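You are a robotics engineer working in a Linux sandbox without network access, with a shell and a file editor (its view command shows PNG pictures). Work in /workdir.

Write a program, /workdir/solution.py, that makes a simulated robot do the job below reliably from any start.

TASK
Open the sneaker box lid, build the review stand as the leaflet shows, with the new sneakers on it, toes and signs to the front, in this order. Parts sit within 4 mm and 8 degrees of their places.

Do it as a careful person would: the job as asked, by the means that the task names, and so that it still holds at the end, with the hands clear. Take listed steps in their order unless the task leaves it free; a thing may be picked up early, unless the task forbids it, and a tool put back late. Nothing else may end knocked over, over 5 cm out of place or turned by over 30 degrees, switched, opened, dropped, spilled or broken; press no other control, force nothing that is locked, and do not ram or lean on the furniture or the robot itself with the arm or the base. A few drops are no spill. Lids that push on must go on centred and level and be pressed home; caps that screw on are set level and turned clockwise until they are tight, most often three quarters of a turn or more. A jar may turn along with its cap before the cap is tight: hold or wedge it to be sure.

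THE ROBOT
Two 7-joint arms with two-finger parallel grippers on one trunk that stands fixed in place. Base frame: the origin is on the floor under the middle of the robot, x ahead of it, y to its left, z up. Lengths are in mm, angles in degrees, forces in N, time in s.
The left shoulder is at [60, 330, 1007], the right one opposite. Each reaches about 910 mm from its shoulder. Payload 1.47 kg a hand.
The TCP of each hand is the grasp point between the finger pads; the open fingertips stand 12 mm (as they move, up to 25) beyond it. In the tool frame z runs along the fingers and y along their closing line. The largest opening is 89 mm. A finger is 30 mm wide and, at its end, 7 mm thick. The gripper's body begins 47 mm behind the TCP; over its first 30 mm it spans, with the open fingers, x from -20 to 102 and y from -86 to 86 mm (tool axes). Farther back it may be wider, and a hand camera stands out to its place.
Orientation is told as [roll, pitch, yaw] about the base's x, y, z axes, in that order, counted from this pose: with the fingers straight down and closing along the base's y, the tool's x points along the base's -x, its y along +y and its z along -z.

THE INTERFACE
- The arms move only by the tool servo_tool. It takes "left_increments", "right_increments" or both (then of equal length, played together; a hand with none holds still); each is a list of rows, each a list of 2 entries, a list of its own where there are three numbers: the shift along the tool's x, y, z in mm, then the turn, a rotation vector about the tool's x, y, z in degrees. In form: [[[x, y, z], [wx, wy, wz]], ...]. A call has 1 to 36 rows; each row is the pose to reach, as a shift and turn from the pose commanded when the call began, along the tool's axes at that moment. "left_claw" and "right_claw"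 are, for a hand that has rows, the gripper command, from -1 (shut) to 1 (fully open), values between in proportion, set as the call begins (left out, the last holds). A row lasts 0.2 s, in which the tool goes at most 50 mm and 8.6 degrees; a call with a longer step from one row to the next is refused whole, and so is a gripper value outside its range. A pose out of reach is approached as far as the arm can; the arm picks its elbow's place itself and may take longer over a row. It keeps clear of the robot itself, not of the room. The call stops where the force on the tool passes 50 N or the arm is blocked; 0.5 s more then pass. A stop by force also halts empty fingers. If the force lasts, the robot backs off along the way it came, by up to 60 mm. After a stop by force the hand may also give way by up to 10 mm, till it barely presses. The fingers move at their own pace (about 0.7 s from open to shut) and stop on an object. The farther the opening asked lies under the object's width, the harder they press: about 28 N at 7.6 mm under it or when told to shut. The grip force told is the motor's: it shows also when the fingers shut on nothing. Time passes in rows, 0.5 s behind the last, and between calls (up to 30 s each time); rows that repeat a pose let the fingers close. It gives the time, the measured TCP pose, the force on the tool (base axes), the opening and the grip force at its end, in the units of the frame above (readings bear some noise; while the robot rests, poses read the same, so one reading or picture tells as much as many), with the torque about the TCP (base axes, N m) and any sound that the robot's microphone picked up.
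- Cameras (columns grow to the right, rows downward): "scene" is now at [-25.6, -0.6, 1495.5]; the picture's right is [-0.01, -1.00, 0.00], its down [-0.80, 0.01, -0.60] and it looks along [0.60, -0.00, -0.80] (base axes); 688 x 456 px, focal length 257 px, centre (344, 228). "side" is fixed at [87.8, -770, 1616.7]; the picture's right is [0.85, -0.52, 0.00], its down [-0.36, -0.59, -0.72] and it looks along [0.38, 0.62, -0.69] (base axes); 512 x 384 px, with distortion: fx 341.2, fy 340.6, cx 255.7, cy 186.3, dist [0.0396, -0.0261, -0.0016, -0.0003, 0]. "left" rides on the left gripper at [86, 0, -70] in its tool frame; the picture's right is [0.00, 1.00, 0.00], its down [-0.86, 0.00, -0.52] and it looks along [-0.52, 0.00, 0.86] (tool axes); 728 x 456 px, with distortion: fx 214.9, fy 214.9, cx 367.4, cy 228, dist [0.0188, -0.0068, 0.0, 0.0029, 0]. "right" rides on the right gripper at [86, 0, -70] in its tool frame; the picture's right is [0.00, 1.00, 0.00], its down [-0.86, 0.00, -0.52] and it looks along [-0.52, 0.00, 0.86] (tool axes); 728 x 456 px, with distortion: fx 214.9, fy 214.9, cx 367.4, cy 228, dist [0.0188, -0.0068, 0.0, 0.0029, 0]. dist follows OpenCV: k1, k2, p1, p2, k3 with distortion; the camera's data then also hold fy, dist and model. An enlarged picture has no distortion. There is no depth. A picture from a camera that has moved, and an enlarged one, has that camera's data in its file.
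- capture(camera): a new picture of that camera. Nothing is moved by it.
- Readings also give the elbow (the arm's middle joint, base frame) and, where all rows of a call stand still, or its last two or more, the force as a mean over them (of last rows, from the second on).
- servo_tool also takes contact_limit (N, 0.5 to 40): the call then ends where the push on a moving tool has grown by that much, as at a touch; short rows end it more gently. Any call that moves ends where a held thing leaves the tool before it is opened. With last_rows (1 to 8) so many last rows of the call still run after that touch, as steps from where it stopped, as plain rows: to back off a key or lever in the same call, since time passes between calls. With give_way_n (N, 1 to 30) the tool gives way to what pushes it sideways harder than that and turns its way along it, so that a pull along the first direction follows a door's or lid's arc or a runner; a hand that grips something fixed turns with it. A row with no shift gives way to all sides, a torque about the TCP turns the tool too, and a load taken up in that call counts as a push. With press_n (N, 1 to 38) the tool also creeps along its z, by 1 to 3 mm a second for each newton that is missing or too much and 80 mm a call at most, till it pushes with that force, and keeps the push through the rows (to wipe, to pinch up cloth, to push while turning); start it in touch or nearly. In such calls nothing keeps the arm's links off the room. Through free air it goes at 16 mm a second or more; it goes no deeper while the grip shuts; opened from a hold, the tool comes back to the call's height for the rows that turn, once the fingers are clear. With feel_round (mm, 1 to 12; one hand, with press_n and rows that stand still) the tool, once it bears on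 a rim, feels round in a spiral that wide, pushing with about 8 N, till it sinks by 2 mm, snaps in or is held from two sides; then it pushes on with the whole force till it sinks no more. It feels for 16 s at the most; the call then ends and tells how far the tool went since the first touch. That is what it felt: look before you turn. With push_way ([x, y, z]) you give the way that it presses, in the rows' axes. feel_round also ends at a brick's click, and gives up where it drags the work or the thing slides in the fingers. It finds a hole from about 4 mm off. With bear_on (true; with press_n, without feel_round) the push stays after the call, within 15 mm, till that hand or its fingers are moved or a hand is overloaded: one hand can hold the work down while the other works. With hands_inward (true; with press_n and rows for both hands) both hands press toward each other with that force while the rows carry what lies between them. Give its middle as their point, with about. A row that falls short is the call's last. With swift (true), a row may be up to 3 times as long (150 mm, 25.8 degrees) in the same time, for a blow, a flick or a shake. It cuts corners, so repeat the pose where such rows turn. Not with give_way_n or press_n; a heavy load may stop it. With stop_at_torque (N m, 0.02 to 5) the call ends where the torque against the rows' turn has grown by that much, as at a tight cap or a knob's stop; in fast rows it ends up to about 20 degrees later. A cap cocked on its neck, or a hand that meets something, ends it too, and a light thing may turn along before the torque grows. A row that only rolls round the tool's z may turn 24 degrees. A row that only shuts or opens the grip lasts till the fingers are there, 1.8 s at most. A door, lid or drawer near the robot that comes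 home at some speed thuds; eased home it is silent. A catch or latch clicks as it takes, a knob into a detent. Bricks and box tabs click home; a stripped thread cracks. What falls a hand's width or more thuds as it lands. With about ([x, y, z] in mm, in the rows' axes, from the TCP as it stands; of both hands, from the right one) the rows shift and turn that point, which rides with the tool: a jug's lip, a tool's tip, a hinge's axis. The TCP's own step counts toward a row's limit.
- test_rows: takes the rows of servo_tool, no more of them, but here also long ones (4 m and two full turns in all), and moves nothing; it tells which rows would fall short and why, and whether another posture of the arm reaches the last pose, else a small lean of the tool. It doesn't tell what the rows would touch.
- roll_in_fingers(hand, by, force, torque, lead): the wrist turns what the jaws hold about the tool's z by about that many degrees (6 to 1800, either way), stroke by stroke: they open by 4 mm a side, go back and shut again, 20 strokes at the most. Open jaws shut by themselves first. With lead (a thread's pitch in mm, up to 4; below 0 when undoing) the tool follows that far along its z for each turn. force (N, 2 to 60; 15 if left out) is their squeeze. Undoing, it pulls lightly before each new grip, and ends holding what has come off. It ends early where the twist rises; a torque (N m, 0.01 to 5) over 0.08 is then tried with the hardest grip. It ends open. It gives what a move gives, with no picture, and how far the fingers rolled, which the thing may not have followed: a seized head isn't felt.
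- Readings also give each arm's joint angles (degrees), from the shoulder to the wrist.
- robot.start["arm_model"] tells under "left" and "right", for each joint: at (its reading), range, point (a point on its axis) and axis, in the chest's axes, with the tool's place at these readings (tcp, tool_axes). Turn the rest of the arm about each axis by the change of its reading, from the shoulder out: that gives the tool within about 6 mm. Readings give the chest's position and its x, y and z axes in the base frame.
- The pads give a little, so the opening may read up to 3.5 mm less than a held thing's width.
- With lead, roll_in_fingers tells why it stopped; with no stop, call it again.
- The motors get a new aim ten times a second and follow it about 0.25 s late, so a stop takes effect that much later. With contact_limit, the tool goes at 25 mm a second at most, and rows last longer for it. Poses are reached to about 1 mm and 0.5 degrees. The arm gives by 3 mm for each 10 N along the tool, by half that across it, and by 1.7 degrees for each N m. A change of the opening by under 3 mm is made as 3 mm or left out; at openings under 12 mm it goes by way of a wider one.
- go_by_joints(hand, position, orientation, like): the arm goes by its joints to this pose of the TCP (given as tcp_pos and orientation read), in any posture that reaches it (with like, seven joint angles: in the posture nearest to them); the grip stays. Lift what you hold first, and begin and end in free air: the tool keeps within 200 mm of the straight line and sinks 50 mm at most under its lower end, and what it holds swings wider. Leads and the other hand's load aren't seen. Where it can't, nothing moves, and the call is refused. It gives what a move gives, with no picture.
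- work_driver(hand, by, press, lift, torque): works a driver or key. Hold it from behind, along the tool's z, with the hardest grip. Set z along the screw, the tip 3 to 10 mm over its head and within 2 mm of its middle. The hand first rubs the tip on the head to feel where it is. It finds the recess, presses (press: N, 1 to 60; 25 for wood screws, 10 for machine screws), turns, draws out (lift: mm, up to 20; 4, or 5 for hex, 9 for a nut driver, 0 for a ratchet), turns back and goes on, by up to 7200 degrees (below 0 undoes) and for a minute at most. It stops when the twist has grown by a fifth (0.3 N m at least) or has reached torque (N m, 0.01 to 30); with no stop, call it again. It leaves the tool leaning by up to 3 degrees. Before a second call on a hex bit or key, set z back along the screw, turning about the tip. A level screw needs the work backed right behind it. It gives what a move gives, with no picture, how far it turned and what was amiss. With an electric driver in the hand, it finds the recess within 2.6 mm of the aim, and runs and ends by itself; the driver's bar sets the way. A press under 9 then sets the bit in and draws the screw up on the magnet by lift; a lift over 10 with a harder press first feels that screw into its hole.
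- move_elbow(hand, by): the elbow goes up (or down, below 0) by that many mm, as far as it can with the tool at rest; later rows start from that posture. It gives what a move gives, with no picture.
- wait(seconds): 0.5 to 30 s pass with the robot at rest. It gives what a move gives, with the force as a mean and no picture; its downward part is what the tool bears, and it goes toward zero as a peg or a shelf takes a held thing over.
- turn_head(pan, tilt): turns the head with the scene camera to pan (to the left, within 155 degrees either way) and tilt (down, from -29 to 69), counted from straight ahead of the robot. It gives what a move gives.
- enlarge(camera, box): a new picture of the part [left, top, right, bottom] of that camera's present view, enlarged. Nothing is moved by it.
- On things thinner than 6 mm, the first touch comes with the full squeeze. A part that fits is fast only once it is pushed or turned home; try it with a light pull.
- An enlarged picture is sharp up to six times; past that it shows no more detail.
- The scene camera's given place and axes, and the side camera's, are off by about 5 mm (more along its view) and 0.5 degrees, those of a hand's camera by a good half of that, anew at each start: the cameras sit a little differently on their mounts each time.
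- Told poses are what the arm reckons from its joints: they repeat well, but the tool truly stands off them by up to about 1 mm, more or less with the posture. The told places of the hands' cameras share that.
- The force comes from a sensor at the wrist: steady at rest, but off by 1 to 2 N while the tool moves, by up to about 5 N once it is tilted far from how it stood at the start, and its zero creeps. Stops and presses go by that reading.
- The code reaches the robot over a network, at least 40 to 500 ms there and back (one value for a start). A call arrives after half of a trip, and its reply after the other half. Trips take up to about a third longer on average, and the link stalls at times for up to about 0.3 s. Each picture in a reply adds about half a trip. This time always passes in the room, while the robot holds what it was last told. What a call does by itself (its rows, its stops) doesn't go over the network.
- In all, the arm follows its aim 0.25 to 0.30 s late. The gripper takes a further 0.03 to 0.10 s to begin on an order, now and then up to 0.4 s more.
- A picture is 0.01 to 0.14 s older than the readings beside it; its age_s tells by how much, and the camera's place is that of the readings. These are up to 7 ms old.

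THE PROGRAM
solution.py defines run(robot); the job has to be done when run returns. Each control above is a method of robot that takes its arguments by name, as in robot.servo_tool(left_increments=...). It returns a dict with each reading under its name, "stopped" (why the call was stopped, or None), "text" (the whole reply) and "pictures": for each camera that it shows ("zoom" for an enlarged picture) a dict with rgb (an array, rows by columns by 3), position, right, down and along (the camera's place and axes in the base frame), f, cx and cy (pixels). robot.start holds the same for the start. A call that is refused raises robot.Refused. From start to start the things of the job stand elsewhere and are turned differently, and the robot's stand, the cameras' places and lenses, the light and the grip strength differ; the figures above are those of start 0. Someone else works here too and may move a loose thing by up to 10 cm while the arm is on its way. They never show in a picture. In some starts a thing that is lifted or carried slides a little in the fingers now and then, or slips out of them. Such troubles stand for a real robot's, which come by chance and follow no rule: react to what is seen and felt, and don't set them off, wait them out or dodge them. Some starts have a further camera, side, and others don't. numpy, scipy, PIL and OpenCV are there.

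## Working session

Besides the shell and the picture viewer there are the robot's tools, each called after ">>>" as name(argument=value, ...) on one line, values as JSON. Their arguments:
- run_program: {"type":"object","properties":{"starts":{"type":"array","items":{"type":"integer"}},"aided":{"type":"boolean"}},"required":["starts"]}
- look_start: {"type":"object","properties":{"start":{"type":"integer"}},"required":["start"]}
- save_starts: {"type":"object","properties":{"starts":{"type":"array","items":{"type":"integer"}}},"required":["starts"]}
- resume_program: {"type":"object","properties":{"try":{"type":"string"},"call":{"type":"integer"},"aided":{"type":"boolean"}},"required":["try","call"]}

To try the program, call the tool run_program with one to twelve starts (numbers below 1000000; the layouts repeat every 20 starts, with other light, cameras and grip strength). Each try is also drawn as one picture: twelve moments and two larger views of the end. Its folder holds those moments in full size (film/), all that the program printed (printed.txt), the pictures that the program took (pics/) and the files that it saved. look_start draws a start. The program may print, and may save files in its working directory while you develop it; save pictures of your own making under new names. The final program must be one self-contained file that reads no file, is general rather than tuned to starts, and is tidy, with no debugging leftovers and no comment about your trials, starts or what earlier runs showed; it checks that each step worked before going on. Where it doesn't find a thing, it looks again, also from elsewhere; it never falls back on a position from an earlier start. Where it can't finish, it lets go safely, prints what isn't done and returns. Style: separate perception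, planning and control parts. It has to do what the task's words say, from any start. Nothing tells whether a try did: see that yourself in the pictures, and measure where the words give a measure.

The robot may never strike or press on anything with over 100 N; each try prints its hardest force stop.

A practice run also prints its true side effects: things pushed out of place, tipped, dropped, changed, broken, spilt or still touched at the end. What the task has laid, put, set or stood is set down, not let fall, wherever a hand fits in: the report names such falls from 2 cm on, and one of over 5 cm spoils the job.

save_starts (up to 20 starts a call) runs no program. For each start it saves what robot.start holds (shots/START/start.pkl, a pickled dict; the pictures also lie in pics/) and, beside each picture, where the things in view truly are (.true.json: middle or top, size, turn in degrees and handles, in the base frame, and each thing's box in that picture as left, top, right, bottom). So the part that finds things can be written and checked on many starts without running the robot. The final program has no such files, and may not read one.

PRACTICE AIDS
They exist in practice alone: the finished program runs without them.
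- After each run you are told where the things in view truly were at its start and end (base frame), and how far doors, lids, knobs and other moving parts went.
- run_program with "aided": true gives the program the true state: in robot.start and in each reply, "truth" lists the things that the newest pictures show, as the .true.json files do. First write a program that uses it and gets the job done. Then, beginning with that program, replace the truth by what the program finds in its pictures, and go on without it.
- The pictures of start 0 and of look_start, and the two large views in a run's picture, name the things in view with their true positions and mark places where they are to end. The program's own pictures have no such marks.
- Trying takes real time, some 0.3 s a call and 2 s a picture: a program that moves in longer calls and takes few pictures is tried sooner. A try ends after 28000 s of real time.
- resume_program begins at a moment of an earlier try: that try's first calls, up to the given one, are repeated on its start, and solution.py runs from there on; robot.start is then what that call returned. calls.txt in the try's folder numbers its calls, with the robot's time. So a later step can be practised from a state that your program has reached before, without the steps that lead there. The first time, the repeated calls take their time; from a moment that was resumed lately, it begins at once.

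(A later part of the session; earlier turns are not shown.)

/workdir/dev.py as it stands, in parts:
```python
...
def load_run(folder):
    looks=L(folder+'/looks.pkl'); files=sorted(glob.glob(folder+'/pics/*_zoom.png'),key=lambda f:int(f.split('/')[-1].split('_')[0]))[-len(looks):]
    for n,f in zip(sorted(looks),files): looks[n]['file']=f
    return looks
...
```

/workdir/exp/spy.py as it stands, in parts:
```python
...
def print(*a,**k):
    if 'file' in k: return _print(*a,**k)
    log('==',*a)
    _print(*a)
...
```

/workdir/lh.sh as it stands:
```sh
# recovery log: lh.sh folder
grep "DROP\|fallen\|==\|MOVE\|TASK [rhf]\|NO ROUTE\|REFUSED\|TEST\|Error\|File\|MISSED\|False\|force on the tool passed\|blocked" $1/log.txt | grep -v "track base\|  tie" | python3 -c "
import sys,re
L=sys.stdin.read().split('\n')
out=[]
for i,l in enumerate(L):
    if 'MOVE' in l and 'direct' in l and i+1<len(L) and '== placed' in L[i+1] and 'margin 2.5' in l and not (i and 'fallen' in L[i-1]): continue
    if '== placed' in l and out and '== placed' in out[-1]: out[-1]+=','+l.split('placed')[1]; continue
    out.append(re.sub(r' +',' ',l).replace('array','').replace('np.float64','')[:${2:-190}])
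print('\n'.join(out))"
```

```bash
cd /workdir && cat src/a_geometry.py | sed -n 1,254p; sh lh.sh runs/030_start111 | tail -40
```

```text
"""Open a sneaker box, build the review stand of the leaflet and put the sneakers on it.

Parts of this file: geometry, models of the things, perception, planning, control, the job.
Lengths are in mm and angles in degrees; a pose is a 4 x 4 matrix in the robot's base frame.
"""
import collections
import contextlib
import functools
import itertools

import cv2
import numpy as np
from scipy.sparse.csgraph import dijkstra
from scipy.spatial import ConvexHull
from scipy.spatial.transform import Rotation

# ======================================================================================
# Geometry
# ======================================================================================

EX, EY, EZ = np.eye(3)


def turn(vector):
    """Rotation matrix of a rotation vector."""
    return cv2.Rodrigues(np.radians(np.asarray(vector, float)))[0]


def turn_vector(matrix):
    return Rotation.from_matrix(matrix[:3, :3]).as_rotvec(degrees=True)


def rx(angle):
    return turn([angle, 0, 0])


def ry(angle):
    return turn([0, angle, 0])


def rz(angle):
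    return turn([0, 0, angle])


def pose(position=(0, 0, 0), rotation=None):
    result = np.eye(4)
    result[:3, 3] = position
    if rotation is not None:
        result[:3, :3] = rotation
    return result


def inverse(frame):
    return np.linalg.inv(frame)


def apply(frame, points):
    return np.asarray(points, float) @ frame[:3, :3].T + frame[:3, 3]


def shifted(frame, shift):
    return pose(frame[:3, 3] + shift, frame[:3, :3])


def raised(frame, height):
    return shifted(frame, height * EZ)


def turned(frame, rotation, about):
    """The pose after a rotation, given in base axes, about a point."""
    return pose(about + rotation @ (frame[:3, 3] - about), rotation @ frame[:3, :3])


def apart(first, second):
    """Distance and angle between two poses."""
    cosine = (np.sum(first[:3, :3] * second[:3, :3]) - 1) / 2
    return np.linalg.norm(first[:3, 3] - second[:3, 3]), np.degrees(np.arccos(np.clip(cosine, -1, 1)))


def between(first, second, share):
    twist = turn_vector(first[:3, :3].T @ second[:3, :3])
    return pose(first[:3, 3] + share * (second[:3, 3] - first[:3, 3]), first[:3, :3] @ turn(share * twist))


def evenly(corners, step, angle=8.0):
    """Poses after the first corner, through the others, at most a step and an angle apart."""
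    path = []
    for start, end in zip(corners, corners[1:]):
        distance, twist = apart(start, end)
        if distance > 0.01 or twist > 0.01:
            count = int(np.ceil(max(distance / step, twist / angle)))
            path += [between(start, end, k / count) for k in range(1, count + 1)]
    return path or [corners[-1]]


def swept(points, frames):
    return np.vstack([apply(frame, points) for frame in frames])


def wrap(angle):
    return (angle + 180) % 360 - 180


def heading(frame):
    return np.degrees(np.arctan2(frame[1, 0], frame[0, 0]))


def laid(frame, level):
    """The level pose, slid and turned about the upright to where the frame is."""
    return pose((*frame[:2, 3], level[2, 3]), rz(heading(frame @ inverse(level))) @ level[:3, :3])


def lean(frame):
    return np.degrees(np.arccos(np.clip(frame[2, 2], -1, 1)))


def unit(vectors):
    vectors = np.asarray(vectors, float)
    return vectors / np.maximum(np.linalg.norm(vectors, axis=-1, keepdims=True), 1e-9)


def grid(*axes):
    return np.stack(np.meshgrid(*axes, indexing="ij"), -1).reshape(-1, len(axes)).astype(float)


def along(corners, step):
    """Points and directions at even steps along a line of straight pieces."""
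    corners = np.asarray(corners, float)
    points, ways = [], []
    for start, end in zip(corners, corners[1:]):
        count = max(1, round(np.linalg.norm(end - start) / step))
        points.append(start + np.outer((np.arange(count) + 0.5) / count, end - start))
        ways.append(np.tile(unit(end - start), (count, 1)))
    return np.vstack(points), np.vstack(ways)


class Solid:
    """A convex body, given by its corners."""

    def __init__(self, corners):
        self.corners = np.asarray(corners, float)
        planes = ConvexHull(self.corners).equations
        planes = planes[np.unique(planes.round(4) + 0.0, axis=0, return_index=True)[1]]
        self.normals, self.offsets = planes[:, :3], planes[:, 3]

    def distance(self, points):
        """Below zero inside; outside never more than the true distance."""
        return (points @ self.normals.T + self.offsets).max(-1)

    def blocks(self, eye, points, margin):
        """Which points the body, grown by the margin, hides from the eye."""
        start = self.normals @ eye + self.offsets - margin
        slope = (points - eye) @ self.normals.T
        slope[np.abs(slope) < 1e-9] = 1e-9
        crossing = -start / slope
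        enters = np.where(slope < 0, crossing, 0).max(1)
        leaves = np.where(slope > 0, crossing, 1).min(1)
        return np.maximum(enters, 0) < np.minimum(leaves, 1)

    def edges(self):
        on_face = np.abs(self.corners @ self.normals.T + self.offsets) < 1e-3
        pairs = itertools.combinations(range(len(self.corners)), 2)
        return [self.corners[[i, j]] for i, j in pairs if (on_face[i] & on_face[j]).sum() >= 2]

    def surface(self, step):
        """Points on the corners, edges and faces, about a step apart."""
        lattice = grid(*(np.arange(low, high + step, step) for low, high in
                         zip(self.corners.min(0), self.corners.max(0))))
        depths = lattice @ self.normals.T + self.offsets
        lattice -= depths.max(1, keepdims=True) * self.normals[depths.argmax(1)]
        on_faces = lattice[(np.abs(depths.max(1)) <= step / 2) & (self.distance(lattice) < 0.01)]
        return np.vstack([self.corners, on_faces] + [along(ends, step)[0] for ends in self.edges()])


def block(xs, ys, zs):
    return Solid(grid(xs, ys, zs))


def stack(*layers):
    """A solid through centred rectangles, each given as half x, half y and height."""
    return Solid(np.vstack([grid((-x, x), (-y, y), (z,)) for x, y, z in layers]))


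def rectangle(x, y, half_x, half_y, z):
    return [(x + i * half_x, y + j * half_y, z) for i, j in ((1, 1), (-1, 1), (-1, -1), (1, -1), (1, 1))]


def rounded(half_x, half_y, radius, z):
    line = [(i * (half_x - radius) + radius * np.cos(a), j * (half_y - radius) + radius * np.sin(a), z)
            for k, (i, j) in enumerate(((1, 1), (-1, 1), (-1, -1), (1, -1)))
            for a in np.radians(90 * k + np.array([0, 30, 60, 90]))]
    return line + line[:1]


def mirrored(half):
    """A line, or a set of corners, continued on the other side of y = 0."""
    return [(x, -y, z) for x, y, z in half[::-1]] + list(half[half[0][1] == 0:])


class Shape:
    """Solids, and the lines that a picture shows of them, as points with directions.

    Lines still count as seen when they lie as deep in the solids as sunk tells. A line with a bulge
    is one side of a round tube: it shows that far beside its points.
    """

    def __init__(self, solids, step=3.0, lines=None, sunk=0.25, bulges=None):
        self.solids, self.sunk = solids, sunk
        self.corners = np.vstack([solid.corners for solid in solids])
        self.low, self.high = self.corners.min(0), self.corners.max(0)
        self.middle = (self.low + self.high) / 2
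        self.radius = np.linalg.norm(self.corners - self.middle, axis=1).max()
        self.girths = np.maximum(np.linalg.norm(np.cross(self.corners[:, None] - self.middle, np.eye(3)), axis=2).max(0), self.radius / 3)
        samples = self.own_edges(step) if lines is None else [along(line, step) for line in lines]
        self.points, self.ways = (np.vstack([np.zeros((0, 3))] + [sample[k] for sample in samples]) for k in (0, 1))
        self.bulges = np.repeat(bulges, [len(points) for points, _ in samples]) if bulges else 0 * self.points[:, 0]

    def own_edges(self, step):
        """The solids' edges, without seams that lie inside the shape or flat on it."""
        ring = np.radians(np.arange(7.5, 360, 15))
        samples = []
        for ends in (ends for solid in self.solids for ends in solid.edges()):
            if np.linalg.norm(ends[1] - ends[0]) < 4:
                continue
            points, ways = along(ends, step)
            across = np.linalg.svd(ways[:1])[2][1:]
            probes = points[:, None] + 0.3 * np.c_[np.cos(ring), np.sin(ring)] @ across
            inside = (self.distance(probes) < 0).sum(1)
            keep = (np.abs(inside - 12) > 1) & (inside < 22)
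            samples.append((points[keep], ways[keep]))
        return samples

    def distance(self, points):
        return np.min([solid.distance(points) for solid in self.solids], axis=0)

    def blocks(self, eye, points, margin):
        return np.any([solid.blocks(eye, points, margin) for solid in self.solids], axis=0)

    def lines_from(self, eye, most=10000):
        """The points and directions of the lines as they show to the eye."""
        points, ways, bulges = (values[::len(values) // most + 1] for values in (self.points, self.ways, self.bulges))
        points = points + bulges[:, None] * unit(np.cross(ways, points - eye))
        seen = ~self.blocks(eye, points, -self.sunk) | (bulges != 0)
        return points[seen], ways[seen]


def joined(members):
    """One shape out of several, each given with its pose."""
    whole = Shape([Solid(apply(frame, solid.corners)) for shape, frame in members for solid in shape.solids],
                  lines=[], sunk=max(shape.sunk for shape, _ in members))
    whole.points = np.vstack([apply(frame, shape.points) for shape, frame in members])
    whole.ways = np.vstack([shape.ways @ frame[:3, :3].T for shape, frame in members])
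    whole.bulges = np.concatenate([shape.bulges for shape, _ in members])
    return whole
 159 #65 MOVE ('score plate', 'right', 27, 'direct', 'tilt 15>15 w5 at [ 545.9 -335.3 738. ] margin 2.5')
 186 #78 DROP score plate [454.2 -76.7 828.8] 8 13
 188 #79 == trying to place the score plate: the score plate slipped out
 188 #79 TASK free
 191 #81 TASK find_lost
 214 #98 fallen score plate [93, 97, 98] [0.83, 0.82, 0.55, 0.55, 0.45] (([481.4, -83.7, 718.4]), [-1.0, -0.0, -0.0], 'ERR[-0.6 0.3 0.4] yaw-99 tilt 90.0/90')
 214 #98 MOVE ('toe rest', 'right', 13, 'stage [ 363.5 -539.4 710. ]', 'tilt 0>0 w42 at [ 461.6 -139.2 732.5] margin 0.5')
 253 #116 MOVE ('score plate', 'left', 72, 'HANDOVER at [434.5 83.5 880.5] w5', 'tilt 0>60 w70 at [481.4 -83.7 718.4] margin 0.5')
 280 #128 TASK hand_over
 337 #159 == placed score plate, rear short post, front short post, rear long post, front long post, right heel rest, left heel rest, right toe rest
 639 #320 MOVE ('toe rest', 'right', 16, 'direct', 'tilt 0>0 w42 at [ 364.5 -539.1 726.5] margin 2.5')
 663 #332 DROP toe rest [ 397.8 -350.8 878.8] 8 18
 665 #333 == trying to place the left toe rest: the toe rest slipped out
 665 #333 TASK free
 668 #335 TASK find_lost
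 676 #342 fallen toe rest [338, 341, 342] [0.73, 0.44, 0.38, 0.36, 0.31] (([ 397.6, -349.9, 732.5]), [-0.0, -0.0, 1.0], 'ERR[-0.4 1.1 0.5] yaw-0 tilt 0.0/0')
 676 #342 TASK review
 737 #369 == placed left toe rest, right sneaker
 787 #400 MOVE ('left sneaker', 'left', 12, 'direct', 'tilt 6>5 w8 at [494.1 336.3 764. ] margin 2.5')
 807 #411 DROP left sneaker [561.3 204.6 992.6] 9 15
 809 #412 == trying to place the left sneaker: the left sneaker slipped out
 809 #412 TASK free
 812 #414 TASK find_lost
 843 #435 track open box [431, 434, 435] False 0.38 n1062 [0. 0.] 
 849 #439 track open box [434, 438, 439] False 0.40 n1164 [0. 0.] 
 869 #451 fallen left sneaker [446, 450, 451] [0.37, 0.31, 0.29, 0.27, 0.26] (([515.2, 278.5, 750.2]), [0.28, 0.0, -0.96], 'ERR[-1.8 1.2 0.3] yaw1 tilt 163.7/164')
 906 #458 fallen left sneaker [450, 457, 458] [0.4, 0.36, 0.34, 0.33, 0.31] (([515.6, 276.3, 752.9]), [0.27, 0.03, -0.96], 'ERR[-1.3 -1. 2.9] yaw1 tilt 164.4/164')
 946 #467 fallen left sneaker [457, 466, 467] [0.43, 0.33, 0.29, 0.28, 0.27] (([517. , 279.2, 749.1]), [0.27, -0.05, -0.96], 'ERR[ 0.1 1.9 -0.9] yaw1 tilt 163.9/164')
 992 #479 fallen left sneaker [475, 478, 479] [0.2, 0.19, 0.12, 0.11, 0.1] (([ 616.7, -254.7, 750.2]), [0.28, 0.0, -0.96], 'ERR[ 99.9 -531.5 0.3] yaw107 tilt 163.7/164')
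 1026 #483 fallen left sneaker [478, 482, 483] [0.23, 0.19, 0.18, 0.17, 0.13] (([ 618.3, -230.9, 750.2]), [0.28, 0.0, -0.96], 'ERR[ 101.5 -507.8 0.3] yaw101 tilt 163.7/164')
 1061 #487 fallen left sneaker [482, 486, 487] [0.24, 0.23, 0.23, 0.22, 0.21] (([ 566.4, -229.8, 806.7]), [0.25, 0.04, -0.97], 'ERR[ 49.6 -506.6 56.7] yaw109 tilt 165.1/164')
 1101 #494 fallen left sneaker [490, 493, 494] [0.39, 0.34, 0.33, 0.31, 0.3] (([515. , 279.9, 750.2]), [0.28, 0.0, -0.96], 'ERR[-1.9 2.6 0.3] yaw1 tilt 163.7/164')
 1137 #500 fallen left sneaker [493, 499, 500] [0.38, 0.38, 0.35, 0.33, 0.33] (([517.3, 280.8, 750.2]), [0.28, -0.0, -0.96], 'ERR[0.3 3.6 0.3] yaw-1 tilt 163.7/164')
 1180 #511 fallen left sneaker [499, 510, 511] [0.38, 0.37, 0.37, 0.36, 0.35] (([517.8, 280.6, 750.2]), [0.28, -0.0, -0.96], 'ERR[0.8 3.4 0.3] yaw-1 tilt 163.7/164')
 1237 #531 fallen left sneaker [526, 530, 531] [0.38, 0.3, 0.26, 0.25, 0.24] (([515.9, 277.5, 750.2]), [0.28, 0.0, -0.96], 'ERR[-1. 0.3 0.3] yaw0 tilt 163.7/164')
 1273 #537 fallen left sneaker [530, 536, 537] [0.41, 0.32, 0.3, 0.29, 0.26] (([515.4, 277. , 750.2]), [0.28, 0.0, -0.96], 'ERR[-1.5 -0.3 0.3] yaw0 tilt 163.7/164')
 1310 #543 fallen left sneaker [536, 542, 543] [0.42, 0.25, 0.25, 0.17, 0.16] (([517.2, 280.4, 752.6]), [0.28, -0.09, -0.96], 'ERR[0.3 3.1 2.7] yaw1 tilt 162.9/164')
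 1310 #545 == given up: a left sneaker is not to be seen
 1347 #547 == not done: the left sneaker, the mast, the title sign
```

```bash
cd /workdir && cat t46.py t52.py; python3 t46.py 3 030_start111:434 030_start111:435 030_start111:446 030_start111:450 030_start111:457 030_start111:466
```

```text
# show looks: t46.py cols run:n run:n ...
from dev import *
import sys
ims=[];C={}
for a in sys.argv[2:]:
    r,n=a.split(':'); 
    if r not in C: C[r]=load_run('runs/'+r)
    ims.append(view_of(C[r],int(n)).rgb[...,::-1])
sheet(ims,int(sys.argv[1]),sc=.85)
# show looks with known things drawn: t52.py run kind scale n..
from dev import *
import sys
lk=load_run('runs/'+sys.argv[1]); kind=KIND_OF(sys.argv[2]); ims=[]
for n in map(int,sys.argv[4:]):
    v=view_of(lk,n); W=world_at(lk,n); ts=W.of(kind)
    t=min(ts,key=lambda t:np.linalg.norm(v.project(t.middle)-v.size/2)); c=v.project(t.middle); h=int(kind.shape.radius*1.4*v.scale(t.middle))
    for items in ([],[(kind.shape,t.frame)]):
        sc=float(sys.argv[3])/2/h; im=draw(v,items,sc); a=np.maximum(((c-h)*sc).astype(int),0); ims.append(im[a[1]:a[1]+int(2*h*sc*.8),a[0]:a[0]+int(2*h*sc)])
sheet(ims,4)
```

View /workdir/pics/m1.png

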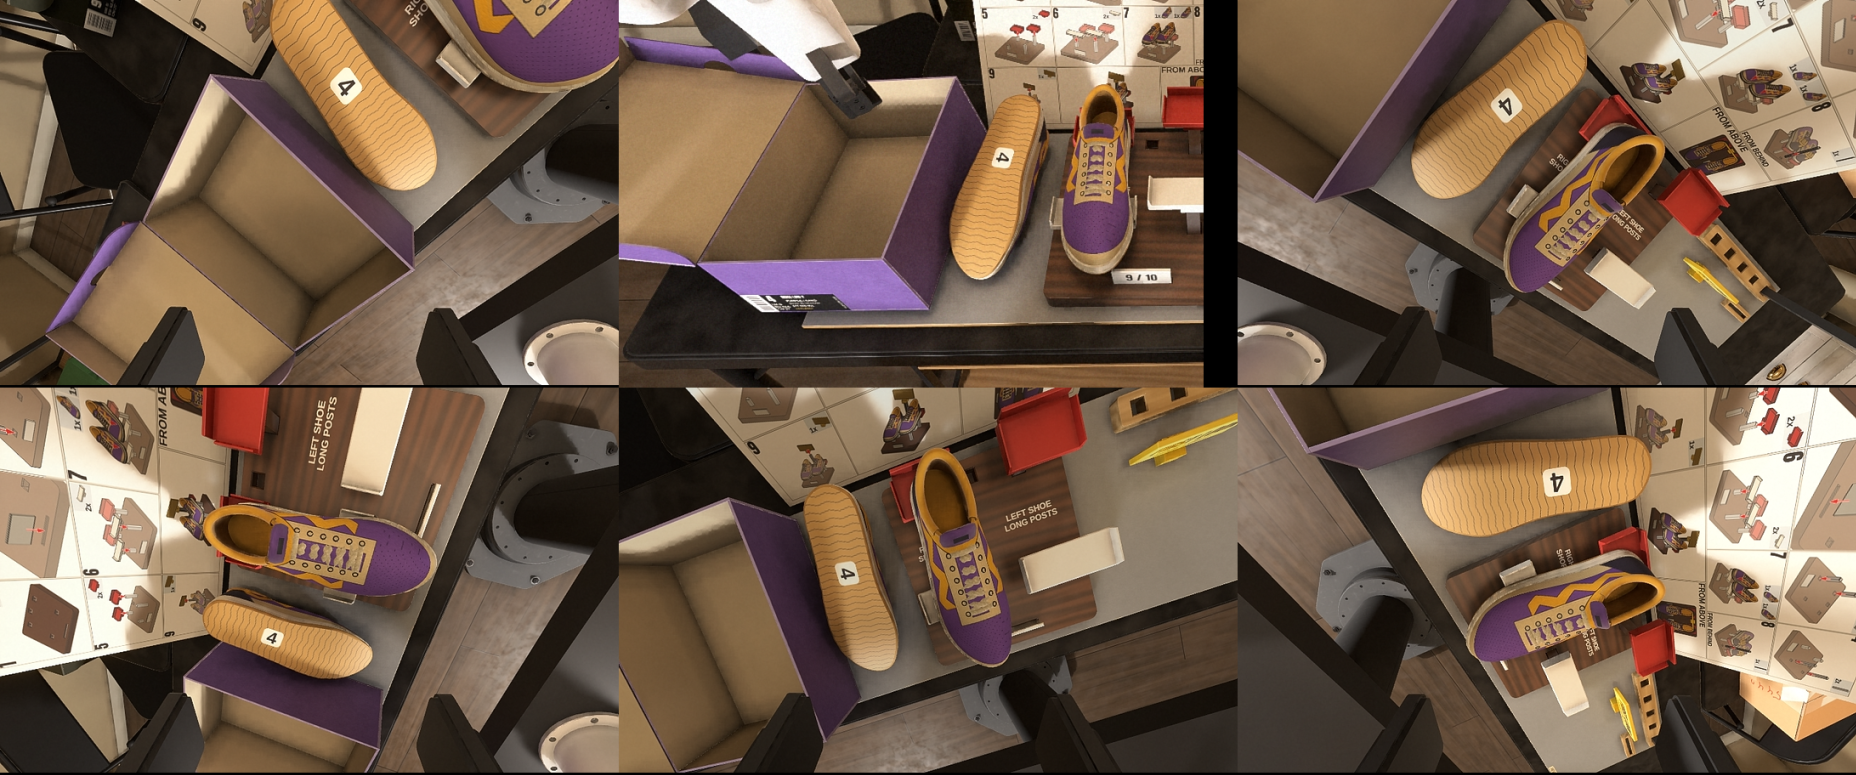

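```bash
cd /workdir && sh lh.sh runs/030_start100 170 | cut -c1-170 | sed -n 1,70p
```

```text
 185 #91 == placed score plate, rear short post, front short post
 273 #140 MOVE ('long post', 'right', 0, 'direct', 'tilt 0>0 w16 at [ 662. -339.4 761. ] margin 2.5')
 290 #150 DROP long post [ 650.5 -304.9 855.4] 2 7
 292 #151 == trying to place the rear long post: the long post slipped out
 292 #151 TASK free
 295 #153 TASK find_lost
 302 #160 fallen long post [156, 159, 160] [0.46, 0.46, 0.44, 0.44, 0.43] (([ 773.7, -303.9, 757.4]), [0.74, 0.58, 0.34], 'ERR[122.7 1.1 -21.6] yaw34 tilt 70.1/0')
 302 #162 TASK review
 327 #170 MOVE ('long post', 'right', 0, 'direct', 'tilt 0>0 w16 at [ 662. -389.5 761. ] margin 2.5')
 346 #180 DROP long post [ 632.9 -276.1 885.2] 5 10
 348 #181 == trying to place the rear long post: the long post slipped out
 348 #181 TASK free
 351 #183 TASK find_lost
 372 #201 fallen long post [196, 200, 201] [0.74, 0.6, 0.52, 0.51, 0.5] (([ 632. , -276.5, 761. ]), [-0.0, -0.0, 1.0], 'ERR[-1. -0.5 0. ] yaw-1 tilt 0.0/0')
 372 #201 TASK review
 431 #232 == placed rear long post
 431 #232 MOVE ('long post', 'right', 46, 'direct', 'tilt 36>60 w16 at [ 773.2 -303.5 757.4] margin 2.5')
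 445 #241 == trying to place the front long post: the fingers shut to 0 mm instead of 16
 445 #241 TASK find_lost
 455 #250 fallen long post [245, 249, 250] [0.62, 0.5, 0.46, 0.44, 0.44] (([ 630.3, -244.4, 724.8]), [0.99, -0.17, 0.0], 'ERR[-2.7 0.6 0.8] yaw-0 tilt 89.9/90')
 455 #252 MOVE ('long post', 'right', 71, 'HANDOVER at [518.1 65.7 918.9] w16', 'tilt 18>61 w16 at [ 630.4 -244.1 724.8] margin -2.0')
 494 #260 TASK hand_over
 540 #287 == placed front long post, right heel rest, left heel rest
 615 #334 MOVE ('toe rest', 'right', 5, 'direct', 'tilt 0>0 w42 at [ 420.2 -511.9 732.5] margin 2.5')
 639 #346 DROP toe rest [ 454.4 -197.9 899.9] 19 32
 640 #347 == trying to place the right toe rest: the toe rest slipped out
 640 #347 TASK free
 643 #349 TASK find_lost
 663 #364 fallen toe rest [360, 363, 364] [0.75, 0.73, 0.43, 0.41, 0.39] (([ 438.7, -292. , 732.8]), [0.02, -0.01, 1.0], 'ERR[-1.3 0. 0.8] yaw0 tilt 1.2/0')
 663 #364 TASK review
 686 #371 MOVE ('toe rest', 'right', 8, 'direct', 'tilt 0>0 w42 at [ 438.1 -289.9 732.5] margin 2.5')
 707 #382 DROP toe rest [ 459.6 -131.1 899.9] 15 28
 708 #383 == trying to place the right toe rest: the toe rest slipped out
 708 #383 TASK free
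 711 #385 TASK find_lost
 730 #399 fallen toe rest [395, 398, 399] [0.73, 0.66, 0.49, 0.39, 0.37] (([ 457.4, -236.8, 731.3]), [-0.0, 0.0, 1.0], 'ERR[-0.6 0.2 -0.7] yaw-0 tilt 0.2/0')
 746 #403 fallen toe rest [398, 402, 403] [0.72, 0.69, 0.51, 0.45, 0.39] (([ 457.3, -236.8, 731.1]), [-0.01, -0.0, 1.0], 'ERR[-0.7 0.2 -0.9] yaw-0 tilt 0.4/0')
 761 #407 fallen toe rest [402, 406, 407] [0.71, 0.63, 0.58, 0.38, 0.3] (([ 457.5, -236.7, 731.2]), [0.01, 0.0, 1.0], 'ERR[-0.5 0.3 -0.8] yaw-0 tilt 0.8/0')
 781 #415 fallen toe rest [410, 414, 415] [0.59, 0.55, 0.36, 0.33, 0.3] (([ 438.6, -197.6, 736.4]), [0.99, -0.04, 0.17], 'ERR[-2.4 0.4 -0.6] yaw13 tilt 80.5/82')
 807 #420 fallen toe rest [414, 419, 420] [0.55, 0.53, 0.4, 0.34, 0.33] (([ 457.8, -236. , 731.8]), [-0.12, 0.01, 0.99], 'ERR[-0.2 1. -0.2] yaw-1 tilt 6.9/0')
 842 #425 fallen toe rest [419, 424, 425] [0.61, 0.54, 0.48, 0.37, 0.27] (([ 456.8, -236.3, 731.9]), [0.1, 0.01, 0.99], 'ERR[-1.2 0.7 -0.1] yaw-0 tilt 6.0/0')
 882 #434 fallen toe rest [429, 433, 434] [0.64, 0.5, 0.41, 0.39, 0.36] (([ 457.9, -237.6, 729.6]), [0.05, -0.03, 1.0], 'ERR[-0.1 -0.6 -2.4] yaw-1 tilt 3.3/0')
 915 #438 fallen toe rest [433, 437, 438] [0.65, 0.51, 0.41, 0.38, 0.26] (([ 457.8, -237.5, 729. ]), [0.01, -0.03, 1.0], 'ERR[-0.2 -0.5 -3. ] yaw-1 tilt 2.1/0')
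 950 #442 fallen toe rest [437, 441, 442] [0.68, 0.49, 0.43, 0.35, 0.24] (([ 458.9, -237. , 730.8]), [-0.06, -0.01, 1.0], 'ERR[ 0.9 -0. -1.2] yaw-0 tilt 3.3/0')
 996 #454 fallen toe rest [449, 453, 454] [0.34, 0.34, 0.33, 0.32, 0.31] (([716.5, 162.6, 828.9]), [0.45, -0.88, 0.14], 'ERR[275.5 360.6 91.9] yaw-82 tilt 81.9/82')
 1030 #459 fallen toe rest [453, 458, 459] [0.4, 0.34, 0.32, 0.31, 0.27] (([761.8, 136.3, 819.1]), [-0.71, 0.05, -0.71], 'ERR[320.8 334.3 82.1] yaw-86 tilt 134.9/82')
 1065 #465 fallen toe rest [458, 464, 465] [0.43, 0.4, 0.34, 0.33, 0.31] (([760.6, 30.4, 818.7]), [-0.78, 0.03, -0.63], 'ERR[319.6 228.4 81.7] yaw-86 tilt 129.0/82')
 1065 #469 == given up: a toe rest is not to be seen
 1102 #471 == not done: the right toe rest, the left toe rest, the right sneaker, the left sneaker, the mast, the title sign
```

```bash
cd /workdir && cat t54.py; python3 t46.py 3 030_start100:156 030_start100:159 030_start100:160 030_start102:150 030_start102:153 030_start102:154
```

```text
# general search on old views: t54.py cases
from dev import *
import re,sys,time
import dev
def cases():
    out=[]
    for run in sorted(glob.glob('runs/02[789]_start*')):
        txt=open(run+'/log.txt').read()
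        for m in re.finditer(r'seated ([a-z ]+) \[(\d+), (\d+), (\d+)\] True',txt):
            out.append((run,m.group(1),tuple(map(int,m.groups()[1:]))))
    return out
STEP={s.name:s for s in leaflet_steps()}
def volume(W,kind,centre,span):
    step=max(4,kind.shape.radius/12)
    P=grid(*[np.arange(c-span,c+span,step) for c in centre[:2]],np.arange(712,716+190,step)); d=distances(P,W.things,kind.shape.radius)
    return P[(d>0.3*(kind.shape.high-kind.shape.low).min())&(d<0.8*kind.shape.radius)]
def trial(views,W,kind,true,centre,span=130,seed=0,mid=None):
    t0=time.time(); fr=tumble(views,kind,volume(W,kind,centre,span),W.things,np.random.default_rng(seed)); t1=time.time()
    ch=[];sc=[]
    for f,s in zip(fr,tumble.scores):
        if len(ch)<8 and not any(W.alike(kind,f,o,6,12) for o in ch): ch.append(f); sc.append(s)
    fits=[best_fit(fit_kind(views,kind,f,W.screens(),TIPPED,r) for r in (3,6)).loosened() for f in ch]
    def e(f):
        if true is None: return (round(np.linalg.norm(apply(f,kind.shape.middle)-mid)),round(lean(f)))
        c=pose(kind.shape.middle); return tuple(round(x) for x in min((apart(f@tw@c,true@c) for tw in kind.twins+kind.likes),key=lambda q:q[1]))
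    k=int(np.argmax([f.score for f in fits]))
    print(' swarm',[(round(float(s),2),e(f)) for f,s in zip(ch[:3],sc)],'best',k,round(fits[k].score,2),e(fits[k].frame),'%.0f+%.0fs'%(t1-t0,time.time()-t1),flush=True)
    return fits
if __name__=='__main__':
    for a in sys.argv[3:]:
        if '=' in a: exec(a,dev.__dict__)
    C=[c for c in cases() if sys.argv[1] in c[1]]; rng=np.random.default_rng(1)
    if 'snea' in sys.argv[1]:
        lk=load_run('runs/028_start76'); V=[view_of(lk,n) for n in (376,380,381)]; W=world_at(lk,381)
        trial(V,W,SHOES[1],None,np.array([600,220]),mid=np.array([576,239,827]))
    for i in rng.permutation(len(C))[:int(sys.argv[2])]:
        run,name,ns=C[i]; lk=load_run(run); V=[view_of(lk,n) for n in ns]; later=[n for n in lk if n>ns[-1]] or [ns[-1]]; W=world_at(lk,min(later)); st=STEP[name]
        seat=W.of(BASE)[0].frame@st.seat
        if not W.of(st.kind): continue
        t=min(W.of(st.kind),key=lambda t:np.linalg.norm(t.middle-apply(seat,st.kind.shape.middle))); W.remove(t)
        print(run[5:],name,ns,end=''); trial(V,W,st.kind,t.frame,t.middle+rng.normal(size=3)*30)
```

View /workdir/pics/m1.png

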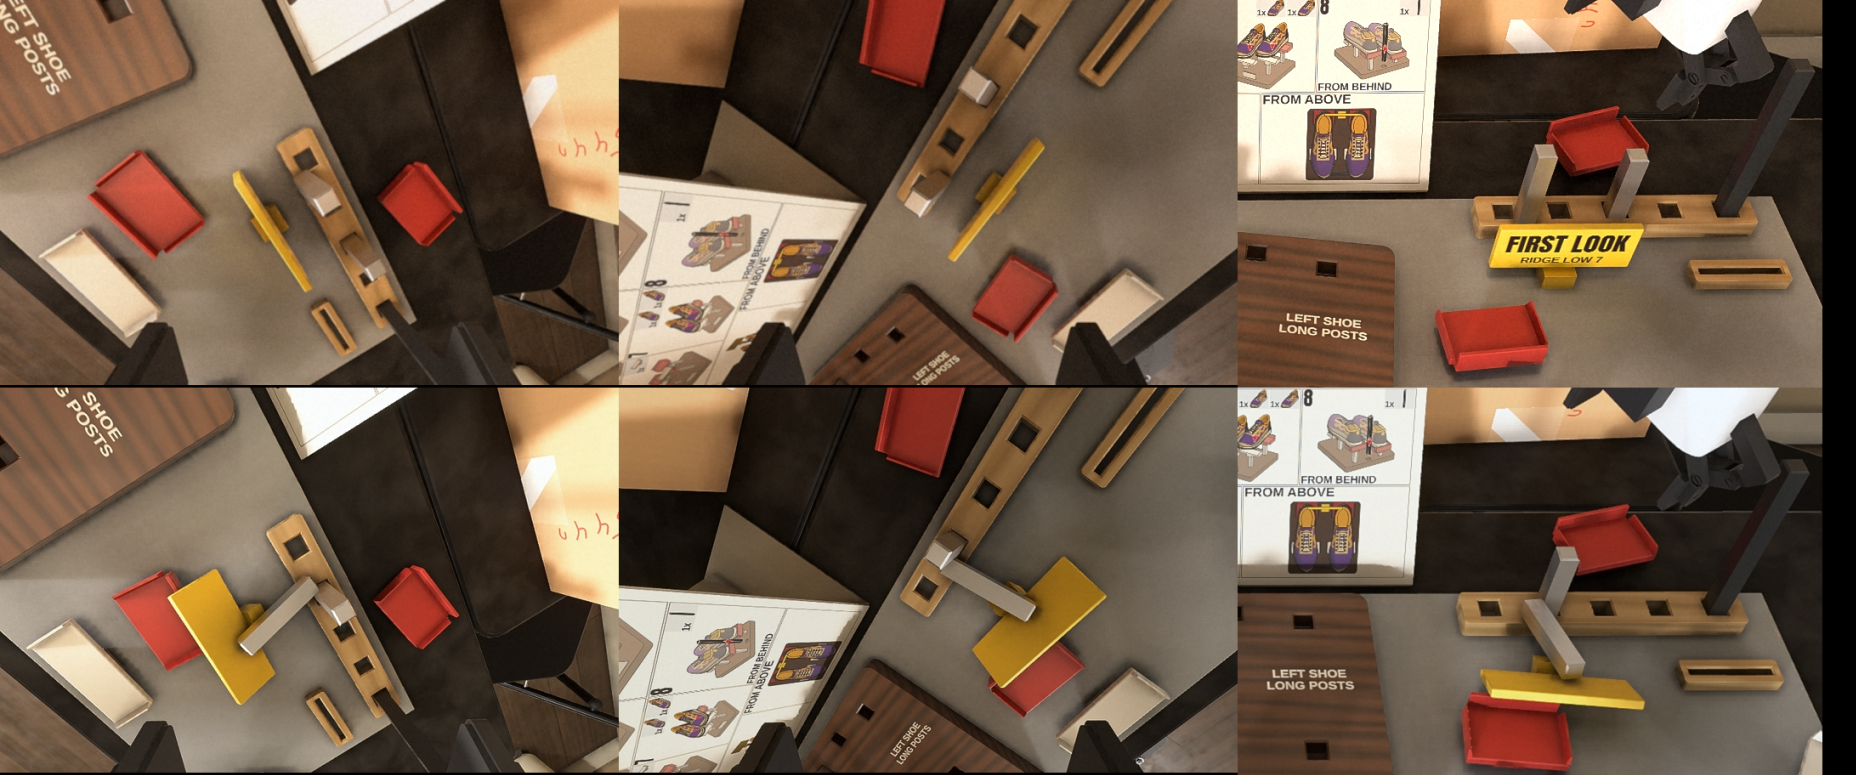

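```bash
cd /workdir
grep -h "fallen" runs/030_start1*/log.txt | sed 's/array//g; s/  */ /g' | cut -c1-150 | awk '{print}' | head -0
for s in 100 102 108 111; do echo == $s; grep -A12 "DROP" runs/030_start$s/log.txt | grep "DROP\|fallen" | sed 's/array//g; s/  */ /g' | cut -c1-160 | awk '/DROP/{d=$0;n=0;next} n++==0{print}' ; done
python3 - <<'E'
from dev import *
lk=load_run('runs/030_start102')
for t in lk[154]['truth']: print({k:t[k] for k in t if k not in('box',)})
E
```

```text
== 100
 302 #160 fallen long post [156, 159, 160] [0.46, 0.46, 0.44, 0.44, 0.43] (([ 773.7, -303.9, 757.4]), [0.74, 0.58, 0.34], 'ERR[122.7 1.1 -21.6] yaw34 tilt 70.1/
 372 #201 fallen long post [196, 200, 201] [0.74, 0.6, 0.52, 0.51, 0.5] (([ 632. , -276.5, 761. ]), [-0.0, -0.0, 1.0], 'ERR[-1. -0.5 0. ] yaw-1 tilt 0.0/0')
 663 #364 fallen toe rest [360, 363, 364] [0.75, 0.73, 0.43, 0.41, 0.39] (([ 438.7, -292. , 732.8]), [0.02, -0.01, 1.0], 'ERR[-1.3 0. 0.8] yaw0 tilt 1.2/0')
 730 #399 fallen toe rest [395, 398, 399] [0.73, 0.66, 0.49, 0.39, 0.37] (([ 457.4, -236.8, 731.3]), [-0.0, 0.0, 1.0], 'ERR[-0.6 0.2 -0.7] yaw-0 tilt 0.2/0')
== 102
 300 #154 fallen long post [150, 153, 154] [0.45, 0.45, 0.43, 0.43, 0.43] (([ 741.3, -290.6, 735.3]), [-0.58, -0.8, 0.15], 'ERR[128.3 49.4 -25.7] yaw-2 tilt 81.
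 376 #197 fallen long post [192, 196, 197] [0.78, 0.39, 0.38, 0.38, 0.38] (([ 577.3, -212.7, 724. ]), [-0.0, -1.0, -0.0], 'ERR[0.3 0.3 0. ] yaw3 tilt 90.0/90')
== 108
 195 #100 fallen score plate [96, 99, 100] [0.79, 0.78, 0.78, 0.78, 0.44] (([437.9, 0.6, 744.2]), [-1.0, 0.03, 0.0], 'ERR[-1.1 0.6 2.2] yaw-94 tilt 89.9/90')
 749 #372 fallen long post [368, 371, 372] [0.76, 0.42, 0.41, 0.4, 0.4] (([642.3, -72.4, 767. ]), [-0.0, -0.0, 1.0], 'ERR[-0.7 -0.4 -0. ] yaw-1 tilt 0.0/0')
 795 #402 fallen long post [398, 401, 402] [0.69, 0.47, 0.46, 0.46, 0.45] (([ 662. , -290.3, 761. ]), [-0.0, -0.0, 1.0], 'ERR[-1. -0.3 0. ] yaw1 tilt 0.0/0')
 894 #463 fallen heel rest [459, 462, 463] [0.74, 0.53, 0.49, 0.48, 0.46] (([ 508. , -191.7, 735.5]), [0.0, -0.0, 1.0], 'ERR[-2. 0.3 0.5] yaw-0 tilt 0.0/0')
 1045 #547 fallen toe rest [543, 546, 547] [0.71, 0.48, 0.48, 0.44, 0.43] (([ 581.4, -158. , 735.1]), [0.13, -0.09, 0.99], 'ERR[-1.6 0. 0.1] yaw0 tilt 9.0/9')
== 111
 214 #98 fallen score plate [93, 97, 98] [0.83, 0.82, 0.55, 0.55, 0.45] (([481.4, -83.7, 718.4]), [-1.0, -0.0, -0.0], 'ERR[-0.6 0.3 0.4] yaw-99 tilt 90.0/90')
 676 #342 fallen toe rest [338, 341, 342] [0.73, 0.44, 0.38, 0.36, 0.31] (([ 397.6, -349.9, 732.5]), [-0.0, -0.0, 1.0], 'ERR[-0.4 1.1 0.5] yaw-0 tilt 0.0/0')
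 869 #451 fallen left sneaker [446, 450, 451] [0.37, 0.31, 0.29, 0.27, 0.26] (([515.2, 278.5, 750.2]), [0.28, 0.0, -0.96], 'ERR[-1.8 1.2 0.3] yaw1 tilt 163.7/16
{'name': 'sneaker box lid', 'centre': [497.0, 463.0, 872.0], 'handles': [[497.0, 548.0, 927.0], [356.0, 504.0, 915.0]], 'moves': 'turns', 'axis': [-1.0, 0.01, 0.0], 'pivot': [496.0, 346.0, 836.0], 'now': 165.0, 'shut_open': [0.0, 165.0]}
{'name': 'stand base', 'centre': [495.0, -60.0, 728.0], 'size': [240.0, 260.0, 24.0], 'yaw': -90.0, 'tilt': 0, 'foot_top_z': [716.0, 740.0]}
{'name': 'short stand post', 'centre': [593.0, 2.0, 747.0], 'size': [16.0, 16.0, 50.0], 'yaw': -180.0, 'tilt': 0, 'foot_top_z': [722.0, 772.0]}
{'name': 'short stand post', 'centre': [461.0, 2.0, 747.0], 'size': [16.0, 16.0, 50.0], 'yaw': -90.0, 'tilt': 0, 'foot_top_z': [722.0, 772.0]}
{'name': 'heel rest', 'centre': [476.0, -283.0, 735.0], 'size': [80.0, 55.0, 39.0], 'yaw': -96.0, 'tilt': 0, 'foot_top_z': [716.0, 755.0]}
{'name': 'toe rest', 'centre': [390.0, -290.0, 732.0], 'size': [104.0, 42.0, 33.0], 'yaw': -90.0, 'tilt': 0, 'foot_top_z': [716.0, 749.0]}
{'name': 'long stand post', 'centre': [613.0, -340.0, 761.0], 'size': [16.0, 16.0, 90.0], 'yaw': -90.0, 'tilt': 0, 'foot_top_z': [716.0, 806.0]}
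{'name': 'long stand post', 'centre': [565.0, -330.0, 751.0], 'size': [16.0, 16.0, 90.0], 'yaw': 174.0, 'tilt': 78, 'foot_top_z': [734.0, 769.0]}
{'name': 'heel rest', 'centre': [692.0, -411.0, 729.0], 'size': [80.0, 55.0, 39.0], 'yaw': -76.0, 'tilt': 0, 'foot_top_z': [710.0, 749.0]}
{'name': 'toe rest', 'centre': [419.0, -512.0, 732.0], 'size': [104.0, 42.0, 33.0], 'yaw': -31.0, 'tilt': 0, 'foot_top_z': [716.0, 749.0]}
{'name': 'sign mast', 'centre': [613.0, -490.0, 811.0], 'size': [16.0, 16.0, 190.0], 'yaw': -90.0, 'tilt': 0, 'foot_top_z': [716.0, 906.0]}
{'name': 'title sign', 'centre': [519.0, -325.0, 746.0], 'size': [120.0, 28.0, 67.0], 'yaw': -96.0, 'tilt': 55, 'foot_top_z': [716.0, 777.0]}
{'name': 'score plate', 'centre': [387.0, -60.0, 744.0], 'size': [70.0, 5.0, 44.0], 'yaw': -90.0, 'tilt': 0, 'foot_top_z': [722.0, 766.0]}
{'name': 'gray work board', 'centre': [495.0, -100.0, 722.0], 'size': [900.0, 300.0, 24.0], 'yaw': -90.0, 'tilt': 0, 'foot_top_z': [710.0, 734.0]}
{'name': 'stand leaflet', 'centre': [753.0, -20.0, 843.0], 'size': [420.0, 193.0, 265.0], 'yaw': -90.0, 'tilt': 0, 'foot_top_z': [710.0, 975.0]}
{'name': 'sneaker box', 'centre': [495.0, 238.0, 775.0], 'size': [216.0, 276.0, 119.0], 'yaw': -90.0, 'tilt': 0, 'foot_top_z': [716.0, 835.0]}
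```

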